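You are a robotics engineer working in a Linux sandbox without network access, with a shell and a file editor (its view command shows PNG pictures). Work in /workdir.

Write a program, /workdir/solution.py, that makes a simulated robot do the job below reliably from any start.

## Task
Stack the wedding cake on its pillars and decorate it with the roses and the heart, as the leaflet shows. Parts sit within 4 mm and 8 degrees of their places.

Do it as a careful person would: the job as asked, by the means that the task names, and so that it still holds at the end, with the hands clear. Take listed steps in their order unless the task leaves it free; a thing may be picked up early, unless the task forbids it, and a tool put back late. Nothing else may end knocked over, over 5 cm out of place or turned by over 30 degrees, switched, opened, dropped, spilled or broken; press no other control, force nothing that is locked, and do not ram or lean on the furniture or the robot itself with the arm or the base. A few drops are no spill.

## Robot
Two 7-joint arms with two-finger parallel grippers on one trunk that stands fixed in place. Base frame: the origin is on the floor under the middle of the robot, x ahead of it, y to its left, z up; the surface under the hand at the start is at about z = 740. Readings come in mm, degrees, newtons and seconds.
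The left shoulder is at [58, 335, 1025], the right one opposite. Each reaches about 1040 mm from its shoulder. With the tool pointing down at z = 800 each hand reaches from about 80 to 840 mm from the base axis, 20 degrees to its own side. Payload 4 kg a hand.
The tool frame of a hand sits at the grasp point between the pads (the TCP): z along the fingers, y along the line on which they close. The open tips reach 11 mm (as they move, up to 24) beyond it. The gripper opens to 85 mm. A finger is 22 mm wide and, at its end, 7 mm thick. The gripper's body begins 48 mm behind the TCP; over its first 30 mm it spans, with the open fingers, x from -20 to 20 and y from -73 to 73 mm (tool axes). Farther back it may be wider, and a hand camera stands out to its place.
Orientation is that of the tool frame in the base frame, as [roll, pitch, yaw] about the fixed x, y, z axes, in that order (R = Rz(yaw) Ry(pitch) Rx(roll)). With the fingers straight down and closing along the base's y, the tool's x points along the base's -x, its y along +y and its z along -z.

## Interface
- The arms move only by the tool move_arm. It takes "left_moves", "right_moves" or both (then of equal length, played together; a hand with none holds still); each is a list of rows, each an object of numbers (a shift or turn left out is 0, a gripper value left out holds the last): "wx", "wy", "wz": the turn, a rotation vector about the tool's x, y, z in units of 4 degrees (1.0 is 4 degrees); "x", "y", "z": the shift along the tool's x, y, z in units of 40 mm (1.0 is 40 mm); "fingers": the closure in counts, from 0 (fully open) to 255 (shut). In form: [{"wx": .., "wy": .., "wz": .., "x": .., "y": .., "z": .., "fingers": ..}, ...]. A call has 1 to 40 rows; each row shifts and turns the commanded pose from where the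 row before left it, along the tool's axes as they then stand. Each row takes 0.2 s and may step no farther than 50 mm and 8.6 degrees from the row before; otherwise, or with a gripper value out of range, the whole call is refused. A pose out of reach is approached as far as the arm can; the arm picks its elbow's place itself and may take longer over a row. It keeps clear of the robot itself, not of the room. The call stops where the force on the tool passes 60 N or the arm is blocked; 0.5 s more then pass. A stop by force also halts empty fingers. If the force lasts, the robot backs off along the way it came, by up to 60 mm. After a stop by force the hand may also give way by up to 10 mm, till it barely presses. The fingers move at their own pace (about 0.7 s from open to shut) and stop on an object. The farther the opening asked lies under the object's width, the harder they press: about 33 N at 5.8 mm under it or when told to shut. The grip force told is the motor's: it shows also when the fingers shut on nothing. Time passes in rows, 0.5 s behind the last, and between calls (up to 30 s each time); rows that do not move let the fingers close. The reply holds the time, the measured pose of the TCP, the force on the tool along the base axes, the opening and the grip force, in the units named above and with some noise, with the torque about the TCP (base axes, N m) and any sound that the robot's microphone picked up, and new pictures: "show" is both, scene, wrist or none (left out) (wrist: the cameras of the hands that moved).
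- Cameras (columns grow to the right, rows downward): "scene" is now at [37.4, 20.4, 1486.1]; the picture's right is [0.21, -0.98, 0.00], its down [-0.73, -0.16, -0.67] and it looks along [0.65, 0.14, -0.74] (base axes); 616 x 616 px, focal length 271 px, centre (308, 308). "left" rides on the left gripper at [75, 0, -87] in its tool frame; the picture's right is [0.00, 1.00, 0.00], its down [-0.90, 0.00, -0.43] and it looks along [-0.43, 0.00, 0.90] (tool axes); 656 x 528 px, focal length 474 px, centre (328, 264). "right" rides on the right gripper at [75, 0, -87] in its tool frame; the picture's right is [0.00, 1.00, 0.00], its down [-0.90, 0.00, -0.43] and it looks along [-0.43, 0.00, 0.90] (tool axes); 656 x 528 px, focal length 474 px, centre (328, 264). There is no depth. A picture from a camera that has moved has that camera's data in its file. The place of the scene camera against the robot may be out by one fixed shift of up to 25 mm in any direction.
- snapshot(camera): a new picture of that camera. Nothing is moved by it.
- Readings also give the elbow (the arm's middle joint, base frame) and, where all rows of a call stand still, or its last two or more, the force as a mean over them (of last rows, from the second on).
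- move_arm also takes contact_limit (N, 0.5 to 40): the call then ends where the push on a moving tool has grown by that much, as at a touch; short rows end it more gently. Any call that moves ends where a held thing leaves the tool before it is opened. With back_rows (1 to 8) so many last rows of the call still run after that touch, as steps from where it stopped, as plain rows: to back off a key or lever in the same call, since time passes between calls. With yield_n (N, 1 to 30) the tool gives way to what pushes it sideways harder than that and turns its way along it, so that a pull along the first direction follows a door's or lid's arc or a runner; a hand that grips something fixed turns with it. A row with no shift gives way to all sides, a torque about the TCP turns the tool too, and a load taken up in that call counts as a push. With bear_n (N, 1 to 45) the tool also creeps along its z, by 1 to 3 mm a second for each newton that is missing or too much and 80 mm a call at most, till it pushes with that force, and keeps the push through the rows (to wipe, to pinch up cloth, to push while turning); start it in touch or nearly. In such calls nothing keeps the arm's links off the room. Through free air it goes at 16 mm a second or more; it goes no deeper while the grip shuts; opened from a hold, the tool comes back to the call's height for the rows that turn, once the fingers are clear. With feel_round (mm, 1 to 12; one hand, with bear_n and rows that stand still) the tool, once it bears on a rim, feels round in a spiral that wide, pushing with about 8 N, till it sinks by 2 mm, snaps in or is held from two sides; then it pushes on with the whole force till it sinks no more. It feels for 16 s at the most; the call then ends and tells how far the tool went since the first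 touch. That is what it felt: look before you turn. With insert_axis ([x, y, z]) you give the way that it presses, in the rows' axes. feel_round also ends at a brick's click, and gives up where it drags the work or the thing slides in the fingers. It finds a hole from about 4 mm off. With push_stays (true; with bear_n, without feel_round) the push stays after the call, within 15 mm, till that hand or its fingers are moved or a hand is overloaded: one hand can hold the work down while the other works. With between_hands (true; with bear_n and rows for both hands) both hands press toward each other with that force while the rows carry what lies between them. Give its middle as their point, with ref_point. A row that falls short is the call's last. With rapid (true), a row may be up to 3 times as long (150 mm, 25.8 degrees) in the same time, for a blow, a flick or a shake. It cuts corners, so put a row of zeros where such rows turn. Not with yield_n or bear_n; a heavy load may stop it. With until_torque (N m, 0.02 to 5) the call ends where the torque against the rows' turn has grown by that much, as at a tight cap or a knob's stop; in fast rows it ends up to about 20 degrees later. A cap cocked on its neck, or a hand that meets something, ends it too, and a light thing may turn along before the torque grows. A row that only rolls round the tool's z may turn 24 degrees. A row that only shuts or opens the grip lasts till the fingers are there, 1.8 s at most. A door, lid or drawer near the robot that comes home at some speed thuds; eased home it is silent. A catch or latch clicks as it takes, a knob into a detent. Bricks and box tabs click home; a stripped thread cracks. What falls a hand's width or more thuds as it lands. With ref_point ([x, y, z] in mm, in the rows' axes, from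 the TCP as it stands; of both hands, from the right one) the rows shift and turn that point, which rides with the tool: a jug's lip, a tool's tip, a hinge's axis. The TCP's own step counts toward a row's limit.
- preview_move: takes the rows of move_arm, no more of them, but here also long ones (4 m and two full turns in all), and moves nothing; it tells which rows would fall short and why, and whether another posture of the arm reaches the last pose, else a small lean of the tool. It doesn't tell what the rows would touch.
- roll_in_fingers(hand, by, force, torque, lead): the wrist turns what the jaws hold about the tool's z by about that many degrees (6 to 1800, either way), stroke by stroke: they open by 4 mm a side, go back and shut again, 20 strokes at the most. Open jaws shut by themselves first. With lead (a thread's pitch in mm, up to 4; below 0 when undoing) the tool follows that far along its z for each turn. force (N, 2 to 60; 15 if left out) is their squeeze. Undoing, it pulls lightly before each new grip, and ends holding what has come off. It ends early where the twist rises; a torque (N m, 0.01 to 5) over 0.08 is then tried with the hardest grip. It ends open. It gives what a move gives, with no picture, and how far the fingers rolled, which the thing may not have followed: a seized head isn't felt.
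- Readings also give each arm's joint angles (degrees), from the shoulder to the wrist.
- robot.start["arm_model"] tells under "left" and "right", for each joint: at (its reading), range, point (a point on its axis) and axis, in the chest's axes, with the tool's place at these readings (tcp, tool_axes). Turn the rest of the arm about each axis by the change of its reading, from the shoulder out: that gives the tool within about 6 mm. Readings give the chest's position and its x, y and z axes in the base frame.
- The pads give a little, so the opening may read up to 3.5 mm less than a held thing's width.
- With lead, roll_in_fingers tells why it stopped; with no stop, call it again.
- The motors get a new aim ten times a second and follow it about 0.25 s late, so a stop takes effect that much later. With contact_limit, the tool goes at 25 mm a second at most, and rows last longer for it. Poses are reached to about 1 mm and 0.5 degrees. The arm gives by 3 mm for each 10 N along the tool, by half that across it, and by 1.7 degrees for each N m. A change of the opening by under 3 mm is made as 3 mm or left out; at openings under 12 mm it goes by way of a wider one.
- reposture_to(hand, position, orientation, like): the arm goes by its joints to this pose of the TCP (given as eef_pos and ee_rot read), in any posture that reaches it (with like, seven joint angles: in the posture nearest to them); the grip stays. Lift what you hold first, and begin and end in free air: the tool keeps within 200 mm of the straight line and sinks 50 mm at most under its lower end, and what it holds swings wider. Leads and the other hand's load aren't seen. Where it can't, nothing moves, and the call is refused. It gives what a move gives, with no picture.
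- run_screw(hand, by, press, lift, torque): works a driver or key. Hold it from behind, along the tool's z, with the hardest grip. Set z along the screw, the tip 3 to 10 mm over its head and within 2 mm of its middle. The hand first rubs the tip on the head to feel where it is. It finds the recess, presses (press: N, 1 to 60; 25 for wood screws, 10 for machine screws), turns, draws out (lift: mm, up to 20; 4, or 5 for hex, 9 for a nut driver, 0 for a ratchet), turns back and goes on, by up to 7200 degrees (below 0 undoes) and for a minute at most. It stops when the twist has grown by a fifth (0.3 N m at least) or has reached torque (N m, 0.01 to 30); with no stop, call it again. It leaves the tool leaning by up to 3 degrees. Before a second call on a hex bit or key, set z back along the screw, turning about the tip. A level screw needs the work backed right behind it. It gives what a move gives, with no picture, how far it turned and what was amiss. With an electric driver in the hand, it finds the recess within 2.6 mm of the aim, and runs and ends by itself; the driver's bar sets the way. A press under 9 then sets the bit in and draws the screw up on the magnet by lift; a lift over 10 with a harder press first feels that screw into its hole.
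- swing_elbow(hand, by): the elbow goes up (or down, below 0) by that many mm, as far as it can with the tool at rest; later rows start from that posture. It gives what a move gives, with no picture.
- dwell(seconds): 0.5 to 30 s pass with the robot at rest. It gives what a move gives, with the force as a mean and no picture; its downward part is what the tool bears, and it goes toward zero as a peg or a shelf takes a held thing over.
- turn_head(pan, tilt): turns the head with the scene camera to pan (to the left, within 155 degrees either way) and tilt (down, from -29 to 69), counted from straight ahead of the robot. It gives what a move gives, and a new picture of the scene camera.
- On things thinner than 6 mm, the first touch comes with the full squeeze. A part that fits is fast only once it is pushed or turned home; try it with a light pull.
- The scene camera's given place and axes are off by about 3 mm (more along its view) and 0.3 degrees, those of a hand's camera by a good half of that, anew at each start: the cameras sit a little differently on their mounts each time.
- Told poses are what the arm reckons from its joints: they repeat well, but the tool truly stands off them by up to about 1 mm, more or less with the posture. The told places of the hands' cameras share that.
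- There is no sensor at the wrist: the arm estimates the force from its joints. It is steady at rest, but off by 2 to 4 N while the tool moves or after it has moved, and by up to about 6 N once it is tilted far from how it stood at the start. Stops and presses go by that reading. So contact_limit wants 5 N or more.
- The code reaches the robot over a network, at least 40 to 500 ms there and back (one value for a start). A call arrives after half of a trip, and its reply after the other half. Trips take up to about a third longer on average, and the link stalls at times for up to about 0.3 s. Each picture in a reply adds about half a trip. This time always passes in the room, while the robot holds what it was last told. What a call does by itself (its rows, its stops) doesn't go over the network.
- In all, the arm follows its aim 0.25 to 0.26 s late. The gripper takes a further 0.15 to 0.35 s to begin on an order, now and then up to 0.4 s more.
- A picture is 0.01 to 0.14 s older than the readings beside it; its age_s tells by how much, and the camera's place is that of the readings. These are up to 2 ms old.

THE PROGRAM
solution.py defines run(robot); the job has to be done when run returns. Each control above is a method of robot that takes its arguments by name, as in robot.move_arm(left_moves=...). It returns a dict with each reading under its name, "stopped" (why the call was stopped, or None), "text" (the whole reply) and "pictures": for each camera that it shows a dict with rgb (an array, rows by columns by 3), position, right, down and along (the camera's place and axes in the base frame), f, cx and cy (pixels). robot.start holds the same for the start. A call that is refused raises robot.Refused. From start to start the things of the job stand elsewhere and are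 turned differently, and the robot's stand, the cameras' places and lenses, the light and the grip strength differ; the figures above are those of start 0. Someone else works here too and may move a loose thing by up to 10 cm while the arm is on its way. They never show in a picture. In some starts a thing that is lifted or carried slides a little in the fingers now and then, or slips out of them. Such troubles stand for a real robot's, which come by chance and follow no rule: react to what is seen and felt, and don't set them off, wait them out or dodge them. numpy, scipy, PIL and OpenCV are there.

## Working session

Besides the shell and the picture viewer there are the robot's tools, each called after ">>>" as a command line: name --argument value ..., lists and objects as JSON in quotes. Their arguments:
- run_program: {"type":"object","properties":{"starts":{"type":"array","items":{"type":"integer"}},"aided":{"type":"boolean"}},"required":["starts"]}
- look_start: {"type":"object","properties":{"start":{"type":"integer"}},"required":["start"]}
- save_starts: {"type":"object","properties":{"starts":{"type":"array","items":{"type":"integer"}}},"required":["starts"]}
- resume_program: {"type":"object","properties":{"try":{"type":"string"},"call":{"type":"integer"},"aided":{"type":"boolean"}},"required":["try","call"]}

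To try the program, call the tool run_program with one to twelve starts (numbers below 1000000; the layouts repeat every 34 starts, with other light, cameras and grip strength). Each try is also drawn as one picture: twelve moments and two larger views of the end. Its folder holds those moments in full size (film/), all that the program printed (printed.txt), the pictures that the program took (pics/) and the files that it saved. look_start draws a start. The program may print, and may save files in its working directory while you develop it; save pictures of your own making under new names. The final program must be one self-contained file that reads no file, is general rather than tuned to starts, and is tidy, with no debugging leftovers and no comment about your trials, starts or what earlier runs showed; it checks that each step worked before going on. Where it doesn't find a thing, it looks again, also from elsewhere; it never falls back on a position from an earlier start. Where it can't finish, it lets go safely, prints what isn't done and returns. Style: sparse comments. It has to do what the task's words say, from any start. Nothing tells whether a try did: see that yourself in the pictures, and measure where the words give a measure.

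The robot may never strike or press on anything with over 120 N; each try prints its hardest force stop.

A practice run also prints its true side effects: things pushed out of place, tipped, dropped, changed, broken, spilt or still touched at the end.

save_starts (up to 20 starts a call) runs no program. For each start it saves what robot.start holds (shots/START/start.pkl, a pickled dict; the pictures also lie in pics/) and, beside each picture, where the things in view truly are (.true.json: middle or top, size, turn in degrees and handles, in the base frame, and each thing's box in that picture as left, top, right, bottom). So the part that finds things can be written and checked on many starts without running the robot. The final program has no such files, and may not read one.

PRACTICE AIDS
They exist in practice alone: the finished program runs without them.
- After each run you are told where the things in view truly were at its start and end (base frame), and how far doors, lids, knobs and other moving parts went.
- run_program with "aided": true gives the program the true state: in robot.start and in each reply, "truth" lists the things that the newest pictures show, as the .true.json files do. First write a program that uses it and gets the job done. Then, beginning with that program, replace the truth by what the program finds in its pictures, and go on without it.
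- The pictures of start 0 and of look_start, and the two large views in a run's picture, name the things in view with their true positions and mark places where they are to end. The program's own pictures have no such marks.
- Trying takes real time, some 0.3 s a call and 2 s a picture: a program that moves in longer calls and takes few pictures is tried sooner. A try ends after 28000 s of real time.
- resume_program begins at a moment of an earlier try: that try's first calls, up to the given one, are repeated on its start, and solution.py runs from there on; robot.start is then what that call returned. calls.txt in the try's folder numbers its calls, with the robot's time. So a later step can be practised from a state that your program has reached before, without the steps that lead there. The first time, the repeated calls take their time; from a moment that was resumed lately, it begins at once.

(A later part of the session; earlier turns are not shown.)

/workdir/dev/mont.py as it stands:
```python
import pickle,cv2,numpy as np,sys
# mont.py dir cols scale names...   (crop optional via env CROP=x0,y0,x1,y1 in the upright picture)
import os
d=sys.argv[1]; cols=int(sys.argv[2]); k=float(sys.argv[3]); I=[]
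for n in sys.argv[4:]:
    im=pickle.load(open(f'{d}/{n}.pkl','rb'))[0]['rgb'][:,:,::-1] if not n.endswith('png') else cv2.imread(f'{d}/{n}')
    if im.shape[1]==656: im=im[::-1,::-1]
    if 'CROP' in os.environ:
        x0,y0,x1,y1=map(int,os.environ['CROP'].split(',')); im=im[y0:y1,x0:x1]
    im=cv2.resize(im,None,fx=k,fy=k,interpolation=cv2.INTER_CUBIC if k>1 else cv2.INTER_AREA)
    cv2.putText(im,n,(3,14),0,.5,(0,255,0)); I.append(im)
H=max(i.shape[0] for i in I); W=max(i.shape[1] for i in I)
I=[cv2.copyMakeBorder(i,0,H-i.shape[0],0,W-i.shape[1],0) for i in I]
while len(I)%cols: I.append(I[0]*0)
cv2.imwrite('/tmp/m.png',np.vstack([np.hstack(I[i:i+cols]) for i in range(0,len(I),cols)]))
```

```bash
cd /workdir; for r in 013 014 015 007; do echo "== $r"; sed -n '/^def run/,$p' runs/${r}_start0/solution.py; done; for r in 008 009 010 011 012; do echo == $r; sed -n '/^def run/,$p' runs/${r}_start0/solution.py | head -30; done
```

```text
== 013
def run(robot):
    b = Bot(robot)
    c1 = np.array([516, 324.5, 740.]); beta = 83; ax = Rz(beta) @ [1, 0, 0]
    S = shovel(c1, beta, 0)
    p, R = S['left']
    b.go('left', p + 60 * ax + 120 * UP, R, fingers=0)
    b.go('left', p + 30 * ax + 15 * UP, R); b.snap('left', 'l_pre')
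    p, R = S['right']
    b.go('right', [400, -100, 1000], ori(0, 0), fingers=0)
    b.go('right', p - 60 * ax + 120 * UP, R)
    b.go('right', p - 30 * ax + 15 * UP, R); b.snap('right', 'r_pre')
    for h in ('left', 'right'):
        print(h, b.last[h + '_joint angles'])
        b.go(h, *shovel(c1, beta, 12)[h], step=8, contact_limit=8)
    cmd = {h: b.pose(h) for h in ('left', 'right')}
    for g in (4, 0, -1):
        both(b, cmd, [shovel(c1, beta, g)] * 3)
    tier(b, 'g1'); b.snap('left', 'l_g1')
    for z in (3, 8, 15):
        both(b, cmd, [shovel(c1 + z * UP, beta, g)] * 3)
        tier(b, 'z%d' % z)
    robot.dwell(seconds=10); tier(b, 'wait'); b.snap('left', 'l_wait')
== 014
def run(robot):
    b = Bot(robot)
    c1 = np.array([516, 324.5, 740.]); beta = 83
    c2 = np.array([667.3, 181.6, 887.]); beta2 = 80.3
    cmd = shovel(c1 + 15 * UP, beta, -1)
    def J(): print([b.last[h + '_joint angles'] for h in ('left', 'right')])
    both(b, cmd, [shovel(c1 + (15 + 150 * e) * UP, beta, -1) for e in ease(20)]); tier(b, 'up'); J()
    a = c1 + 165 * UP; z = c2 + 18 * UP
    both(b, cmd, [shovel(a + (z - a) * e, beta + (beta2 - beta) * e, -1) for e in ease(30)]); tier(b, 'over'); J()
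    b.snap('left', 'l_over')
    for dz in (12, 8, 4, 1, -3):
        both(b, cmd, [shovel(c2 + dz * UP, beta2, -1)] * 3); tier(b, 'd%d' % dz)
    b.snap('left', 'l_down')
    both(b, cmd, [shovel(c2 - 3 * UP, beta2, g) for g in (2, 6, 12, 20)])
    ax = Rz(beta2) @ [1, 0, 0]
    both(b, cmd, [shovel(c2 + z * UP, beta2, g) for g, z in ((35, 5), (55, 20), (80, 40), (100, 60))])
    tier(b, 'out')
== 015
def run(robot):
    b = Bot(robot)
    b.go('right', [500, -150, 1050]); b.go('right', [350, -400, 1050], ori(0, 0))
    b.go('left', [550, 330, 1080]); b.go('left', [520, 200, 1080], ori(-20, 35))
    c = np.array([667.3, 181.8, 953.]); rk = np.array([642.5, -83.5, 782.])
    for i, (v, u) in enumerate(zip((75, 25, -25, -75), ((21, 21), (21, -21), (-21, 21), (-21, -21)))):
        b.go('left', [520, 50, 1060], ori(-30, 35))
        transfer(b, 'short', rk + Rz(-2.6) @ [26, v, 0], -30, c + Rz(-2) @ [*u, 0], 0, 's%d' % i)
    s = np.array([745.4, 425.2, 740]); R = ori(-5, 0)
    b.go('left', [600, 330, 1080], ori(-5, 15), fingers=0)
    b.go('left', s + 130 * UP, R)
    fine(b, 'left', s + 80 * UP, R)
    b.go('left', s + 16 * UP, R, contact_limit=6)
    for w in (82, 79, 75.5):
        b.grip('left', cnt(w))
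    b.go('left', s + 37 * UP, R, step=4); b.snap('left', 't_up')
    def st(n):
        r = robot.snapshot(camera='left'); pickle.dump((r['pictures']['left'], None), open(n + '.pkl', 'wb'))
        print(n, [(t['centre'], t['yaw'], t['tilt'], t['foot_top_z']) for t in r['truth'] if 'small' in t['name']], b.last['left_grip_width'], b.last['left_gripper_force'], b.last['left_force'], b.last['left_joint angles'])
    st('t_up')
    b.go('left', [700, 380, 1045], R, step=15); st('t_high')
    d = np.array([667.3, 181.8, 998]); R = ori(-2, 0)
    b.go('left', d + 35 * UP, R, step=15); st('t_over')
    fine(b, 'left', d + 28 * UP, R); st('t_hover')
    b.go('left', d + 16.5 * UP, R, step=3); st('t_down')
    b.grip('left', 0); st('t_open')
    b.go('left', d + [-10, 0, 85], ori(-2, 12), step=10); st('t_out')
    b.go('left', [520, 150, 1120], ori(-10, 35))
    b.go('left', [500, -50, 1100], ori(-10, 35))
    transfer(b, 'heart', rk + Rz(-2.6) @ [-26, -50, 0], -2.6, d + 59 * UP, -2, 'h')
    b.go('left', [450, 300, 1150])
== 007
def run(robot):
    b = Bot(robot)
    b.go('right', [350, -400, 1050])
    rack = lambda u, v: np.array([642.5, -83.5, 782]) + Rz(-2.6) @ [u, v, 0]
    cake = lambda u, v: np.array([667.4, 182.4, 822]) + Rz(-1.1) @ [u, v, 0]
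    transfer(b, 'big', rack(-26, 50), -20, cake(0, 0), -18, 'big')
    transfer(b, 'rose', rack(-78, -75), -20, cake(70, 0), -18, 'rose')
    for i, (u, v) in enumerate([(36, -36), (36, 36), (-36, -36), (-36, 36)]):
        transfer(b, 'long', rack(78, 75 - 50 * i), -35, cake(u, v), -1, 'long%d' % i)
== 008
def run(robot):
    b = Bot(robot)
    c0 = np.array([586.5, 410, 740]); beta = 55; ax = Rz(beta) @ [1, 0, 0]
    c1 = c0 - 60 * ax
    p, R = clamp(c0, beta, 8, 0)['left']
    b.go('left', p + 200 * UP, R, fingers=cnt(56))
    b.go('left', p + 90 * UP, R); b.snap('left', 'l_pre')
    b.go('left', p, R, step=15, contact_limit=8)
    p, R = clamp(c1, beta, 0, 0)['left']
    b.go('left', p, R, step=6)
    tier(b, 'pushed')
    p, R = clamp(c1, beta, 0, 8)['right']
    b.go('right', [350, -100, 1000], ori(30, 15), fingers=cnt(56))
    b.go('right', p + 100 * UP - 80 * ax, R); b.snap('right', 'r_pre')
    print(b.last['text'])
    b.go('right', p - 15 * ax + 15 * UP, R)
    b.go('right', p, R, contact_limit=8)
    cmd = {h: b.pose(h) for h in ('left', 'right')}
    for g in (0, -1, -2, -3):
        both(b, cmd, [clamp(c1, beta, g, g), clamp(c1, beta, g, g), clamp(c1, beta, g, g)])
    g = -3
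    both(b, cmd, [clamp(c1 + z * UP, beta, g, g) for z in (1, 3, 6, 10, 14, 17, 19, 20, 20, 20)])
    b.snap('right', 'r_up'); b.snap('left', 'l_up'); tier(b, 'lifted')
    ease = lambda n: (1 - np.cos(np.linspace(0, np.pi, n + 1)[1:])) / 2
    both(b, cmd, [clamp(c1 + (20 + 150 * t) * UP, beta, g, g) for t in ease(20)])
    tier(b, 'high')
    c2 = np.array([667.3, 182.3, 887]); b2 = beta - 0.7
    both(b, cmd, [clamp((c1 + 170 * UP) * (1 - t) + (c2 + 16 * UP) * t, beta + (b2 - beta) * t, g, g) for t in ease(30)])
    tier(b, 'over'); b.snap('right', 'r_over'); b.snap('left', 'l_over')
    print(b.last['text'])
== 009
def run(robot):
    b = Bot(robot)
    c0 = np.array([586.5, 410, 740]); beta = 55; ax = Rz(beta) @ [1, 0, 0]
    c1 = c0 - 60 * ax
    cmd = {h: b.pose(h) for h in ('left', 'right')}
    tier(b, 'a'); b.snap('left', 'l0')
    for g in (4, 2, 0, -2, -4, -6):
        both(b, cmd, [clamp(c1, beta, min(g, 0), g)] * 3)
        tier(b, 'g%d' % g)
    b.snap('left', 'l1')
    for z in (2, 5, 9):
        both(b, cmd, [clamp(c1 + z * UP, beta, g, g)] * 3)
        tier(b, 'z%d' % z)
== 010
def run(robot):
    b = Bot(robot)
    c0 = np.array([586.5, 410, 740]); beta = 55; ax = Rz(beta) @ [1, 0, 0]
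    c1 = c0 - 60 * ax
    cmd = {h: b.pose(h) for h in ('left', 'right')}
    both(b, cmd, [clamp(c1, beta, 0, 0)] * 3)
    tier(b, 'a')
    p, R = b.pose('right')
    ref = (R.T @ (c1 + 12 * UP - p)).tolist()
    b.last = robot.move_arm(left_moves=[{}] * 10, right_moves=[{}] * 10, between_hands=True, bear_n=12, ref_point=ref)
    print(b.last['text'][-400:], b.last['stopped'])
    tier(b, 'b'); b.snap('left', 'l1')
    b.last = robot.dwell(seconds=1)
    tier(b, 'c')
    rows = {}
    for h in ('left', 'right'):
        d = b.pose(h)[1].T @ UP * 2 / 40
        rows[h + '_moves'] = [dict(x=d[0], y=d[1], z=d[2])] * 8
    b.last = robot.move_arm(**rows, between_hands=True, bear_n=12, ref_point=ref)
    print(b.last['text'][-400:], b.last['stopped'])
    tier(b, 'd')
    b.last = robot.dwell(seconds=3)
    tier(b, 'e')
== 011
def run(robot):
    b = Bot(robot)
    c = np.array([745.4, 425.2, 740])
    R = ori(-5, 0)
    b.go('left', c + 130 * UP, R)
    fine(b, 'left', c + 80 * UP, R); b.snap('left', 'pre')
    b.go('left', c + 17 * UP, R, contact_limit=6)
    for w in (82, 79, 76, 73):
        b.grip('left', cnt(w)); b.last = robot.dwell(seconds=1); print(w, b.last['left_grip_width'], b.last['left_gripper_force'])
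        b.snap('left', 'w%d' % w)
    b.go('left', c + 37 * UP, R, step=4); b.last = robot.dwell(seconds=1)
    print(b.last['left_force'], [t for t in robot.snapshot(camera='left')['truth'] if 'small' in t['name']])
    b.last = robot.dwell(seconds=10)
    print(b.last['left_grip_width'], b.last['left_gripper_force'], b.last['left_force'], [t for t in robot.snapshot(camera='left')['truth'] if 'small' in t['name']])
    b.go('left', c + 17 * UP, R, step=4)
    b.grip('left', 0)
    b.go('left', c + 80 * UP, R); b.snap('left', 'post')
    b.go('left', c + 48 * UP, R, contact_limit=6)
    for w in (58, 55, 52, 49, 46, 43, 40):
        b.grip('left', cnt(w)); b.last = robot.dwell(seconds=1); print(w, b.last['left_grip_width'], b.last['left_gripper_force'])
    b.snap('left', 'w40')
    b.grip('left', 0)
    b.go('left', c + 80 * UP, R); b.snap('left', 'post2')
    b.go('left', [600, 300, 950], R, fingers=255)
    t = np.array([640, 182, 822 + 24.2])
    b.go('left', t + 30 * UP, R); b.go('left', t + 2 * UP, R)
    for k in range(12):
        b.last = robot.move_arm(left_moves=[dict(z=1 / 40), {}, {}, {}])
        print(k, round(b.pose('left')[0][2] - t[2], 1), b.last['left_force'])
    b.go('left', t + 100 * UP, R, fingers=0); b.snap('left', 'post3')
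== 012
def run(robot):
    b = Bot(robot)
    c0 = np.array([586.5, 410, 740]); ax = Rz(50) @ [1, 0, 0]
    c1 = c0 - 110 * ax
    p, R = clamp(c0, 50, 8, 0)['left']
    b.go('left', p + 200 * UP, R, fingers=cnt(56))
    b.go('left', p + 90 * UP, R)
    b.go('left', p, R, step=15, contact_limit=8)
    p, R = clamp(c1, 50, 0, 0)['left']
    b.go('left', p, R, step=6)
    b.go('left', p + 10 * ax, R)
    b.go('left', p + 10 * ax + 80 * UP, R, fingers=cnt(70))
    beta = 75; ax = Rz(beta) @ [1, 0, 0]
    r = robot.snapshot(camera='left')
    c1 = np.array([t['centre'] for t in r['truth'] if 'middle' in t['name']][0]); c1[2] = 740; print(c1)
    p, R = cradle(c1, beta, 8)['left']
    b.go('left', p + 80 * UP, R); b.go('left', p, R, step=15)
    p, R = cradle(c1, beta, 8)['right']
    b.go('right', [350, -100, 1000], ori(30, 15), fingers=cnt(70))
    b.go('right', p + 100 * UP - 80 * ax, R); b.snap('right', 'r_pre')
    b.go('right', p - 15 * ax + 15 * UP, R)
    b.go('right', p, R, contact_limit=8)
    cmd = {h: b.pose(h) for h in ('left', 'right')}
    for g in (0, -2, -4):
        both(b, cmd, [cradle(c1, beta, g)] * 3)
    tier(b, 'g4')
    for z in (3, 6, 10, 15):
        both(b, cmd, [cradle(c1 + z * UP, beta, g)] * 3)
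        tier(b, 'z%d' % z)
    robot.dwell(seconds=15); tier(b, 'wait')
```

```bash
cd /workdir; python3 - <<'E'
import json,glob
for s in range(20):
    T={}
    for f in glob.glob(f'shots/{s}/pics/*.true.json'):
        d=json.load(open(f))
        for t in (d if isinstance(d,list) else d.get('things',d)):
            if isinstance(t,dict): T.setdefault(t['name'],set()).add((tuple(t['centre']),t.get('yaw')))
    o=[]
    for n in ('bottom cake tier','middle cake tier','small cake tier','large sugar rose','heart topper'):
        v=list(T.get(n,[]))
        o.append(n[:3]+':'+(','.join('%d'%x for x in v[0][0][:2])+' y%s'%(v[0][1]+90 if v[0][1] is not None else None) if v else '-'))
    print(s,'  '.join(o))
E
cat shots/0/pics/000_left.true.json | head -30
```

```text
0 bot:667,182 y-1.0  mid:586,409 y-1.0  sma:745,425 y-5.0  lar:619,-33 y-3.0  hea:-
1 bot:641,198 y-7.0  mid:572,417 y2.0  sma:736,405 y19.0  lar:560,-31 y-12.0  hea:-
2 bot:616,196 y2.0  mid:579,436 y-21.0  sma:734,411 y11.0  lar:612,-8 y-7.0  hea:-
3 bot:595,176 y4.0  mid:516,426 y24.0  sma:698,428 y23.0  lar:570,-36 y0.0  hea:-
4 bot:663,198 y5.0  mid:525,434 y-2.0  sma:706,383 y-7.0  lar:530,-28 y-21.0  hea:-
5 bot:654,169 y1.0  mid:541,410 y-7.0  sma:714,353 y0.0  lar:558,-41 y-3.0  hea:-
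6 bot:650,202 y3.0  mid:516,438 y-21.0  sma:696,444 y-20.0  lar:532,-49 y-9.0  hea:-
7 bot:656,177 y5.0  mid:568,445 y-17.0  sma:719,429 y-2.0  lar:594,-46 y-9.0  hea:-
8 bot:589,174 y-2.0  mid:488,408 y18.0  sma:681,369 y-13.0  lar:486,-29 y-2.0  hea:-
9 bot:652,185 y11.0  mid:589,445 y4.0  sma:738,374 y-3.0  lar:609,-33 y-2.0  hea:-
10 bot:643,183 y5.0  mid:576,422 y-8.0  sma:719,443 y2.0  lar:571,-62 y20.0  hea:-
11 bot:603,185 y13.0  mid:541,444 y-4.0  sma:737,420 y2.0  lar:640,-52 y-13.0  hea:-
12 bot:653,181 y5.0  mid:521,420 y-10.0  sma:693,363 y-6.0  lar:554,-40 y-24.0  hea:-
13 bot:587,195 y-5.0  mid:540,441 y13.0  sma:708,383 y-15.0  lar:559,-71 y19.0  hea:-
14 bot:664,180 y-1.0  mid:585,425 y16.0  sma:740,399 y7.0  lar:608,-59 y-7.0  hea:-
15 bot:678,189 y4.0  mid:526,445 y2.0  sma:662,452 y-10.0  lar:501,-35 y-11.0  hea:-
16 bot:592,196 y-3.0  mid:580,445 y-11.0  sma:730,385 y0.0  lar:450,-38 y20.0  hea:-
17 bot:649,180 y6.0  mid:544,418 y-19.0  sma:731,432 y10.0  lar:561,-35 y5.0  hea:-
18 bot:609,189 y8.0  mid:489,416 y-11.0  sma:667,444 y29.0  lar:500,-33 y-16.0  hea:-
19 bot:661,170 y3.0  mid:564,434 y1.0  sma:713,400 y-9.0  lar:589,-59 y-7.0  hea:-
{"time_s": 0.0, "things": [{"name": "bottom cake tier", "centre": [667.0, 182.0, 781.0], "size": [224.0, 224.0, 82.0], "yaw": -91.0, "tilt": 0, "foot_top_z": [740.0, 822.0], "box": [214, 272, 417, 476]}, {"name": "middle cake tier", "centre": [586.0, 409.0, 773.0], "size": [143.0, 143.0, 66.0], "yaw": -91.0, "tilt": 0, "foot_top_z": [740.0, 806.0], "box": [465, 239, 617, 372]}, {"name": "small cake tier", "centre": [745.0, 425.0, 769.0], "size": [81.0, 81.0, 59.0], "yaw": -95.0, "tilt": 0, "foot_top_z": [740.0, 799.0], "box": [488, 404, 523, 466]}, {"name": "long pillar", "centre": [724.0, -12.0, 802.0], "size":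 [20.0, 20.0, 105.0], "yaw": -93.0, "tilt": 0, "foot_top_z": [750.0, 855.0]}, {"name": "short pillar", "centre": [672.0, -10.0, 796.0], "size": [17.0, 17.0, 77.0], "yaw": -93.0, "tilt": 0, "foot_top_z": [758.0, 835.0]}, {"name": "sugar rose", "centre": [568.0, -5.0, 781.0], "size": [27.0, 27.0, 46.0], "yaw": -93.0, "tilt": 0, "foot_top_z": [758.0, 804.0], "box": [94, 294, 128, 327]}, {"name": "long pillar", "centre": [722.0, -62.0, 802.0], "size": [20.0, 20.0, 105.0], "yaw": -93.0, "tilt": 0, "foot_top_z": [750.0, 855.0]}, {"name": "short pillar", "centre": [670.0, -60.0, 796.0], "size": [17.0, 17.0, 77.0], "yaw": -93.0, "tilt": 0, "foot_top_z": [758.0, 835.0], "box": [53, 381, 83, 421]}, {"name": "sugar rose", "centre": [566.0, -55.0, 781.0], "size": [27.0, 27.0, 46.0], "yaw": -93.0, "tilt": 0, "foot_top_z": [758.0, 804.0], "box": [39, 292, 75, 325]}, {"name": "long pillar", "centre": [719.0, -112.0, 802.0], "size": [20.0, 20.0, 105.0], "yaw": -93.0, "tilt": 0, "foot_top_z": [750.0, 855.0], "box": [0, 417, 54, 473]}, {"name": "short pillar", "centre": [667.0, -110.0, 796.0], "size": [17.0, 17.0, 77.0], "yaw": -93.0, "tilt": 0, "foot_top_z": [758.0, 835.0], "box": [0, 380, 44, 424]}, {"name": "sugar rose", "centre": [563.0, -105.0, 781.0], "size": [27.0, 27.0, 46.0], "yaw": -93.0, "tilt": 0, "foot_top_z": [758.0, 804.0], "box": [0, 291, 21, 323]}, {"name": "long pillar", "centre": [717.0, -162.0, 802.0], "size": [20.0, 20.0, 105.0], "yaw": -93.0, "tilt": 0, "foot_top_z": [750.0, 855.0], "box": [0, 416, 10, 433]}, {"name": "short pillar", "centre": [665.0, -160.0, 796.0], "size": [17.0, 17.0, 77.0], "yaw": -93.0, "tilt": 0, "foot_top_z": [758.0, 835.0]}, {"name": "sugar rose", "centre": [561.0, -155.0, 781.0], "size": [27.0, 27.0, 46.0], "yaw": -93.0, "tilt": 0, "foot_top_z":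 [758.0, 804.0]}, {"name": "large sugar rose", "centre": [619.0, -33.0, 783.0], "size": [35.0, 35.0, 50.0], "yaw": -93.0, "tilt": 0, "foot_top_z": [758.0, 808.0], "box": [71, 337, 114, 375]}]}
```

```bash
cd /workdir; python3 dev/mont.py runs/007_start0 5 0.55 big_pre big_grip big_held big_hover big_done rose_pre rose_grip rose_held rose_hover rose_done long0_pre long0_grip long0_held long0_hover long0_done long3_pre long3_grip long3_held long3_hover long3_done; cp /tmp/m.png /tmp/m1.png; python3 dev/mont.py runs/015_start0 5 0.55 s0_pre s0_grip s0_held s0_hover s0_done s3_pre s3_grip s3_held s3_hover s3_done t_up t_over t_hover t_open t_out h_pre h_grip h_held h_hover h_done; cp /tmp/m.png /tmp/m2.png
```

```text
(no output)
```

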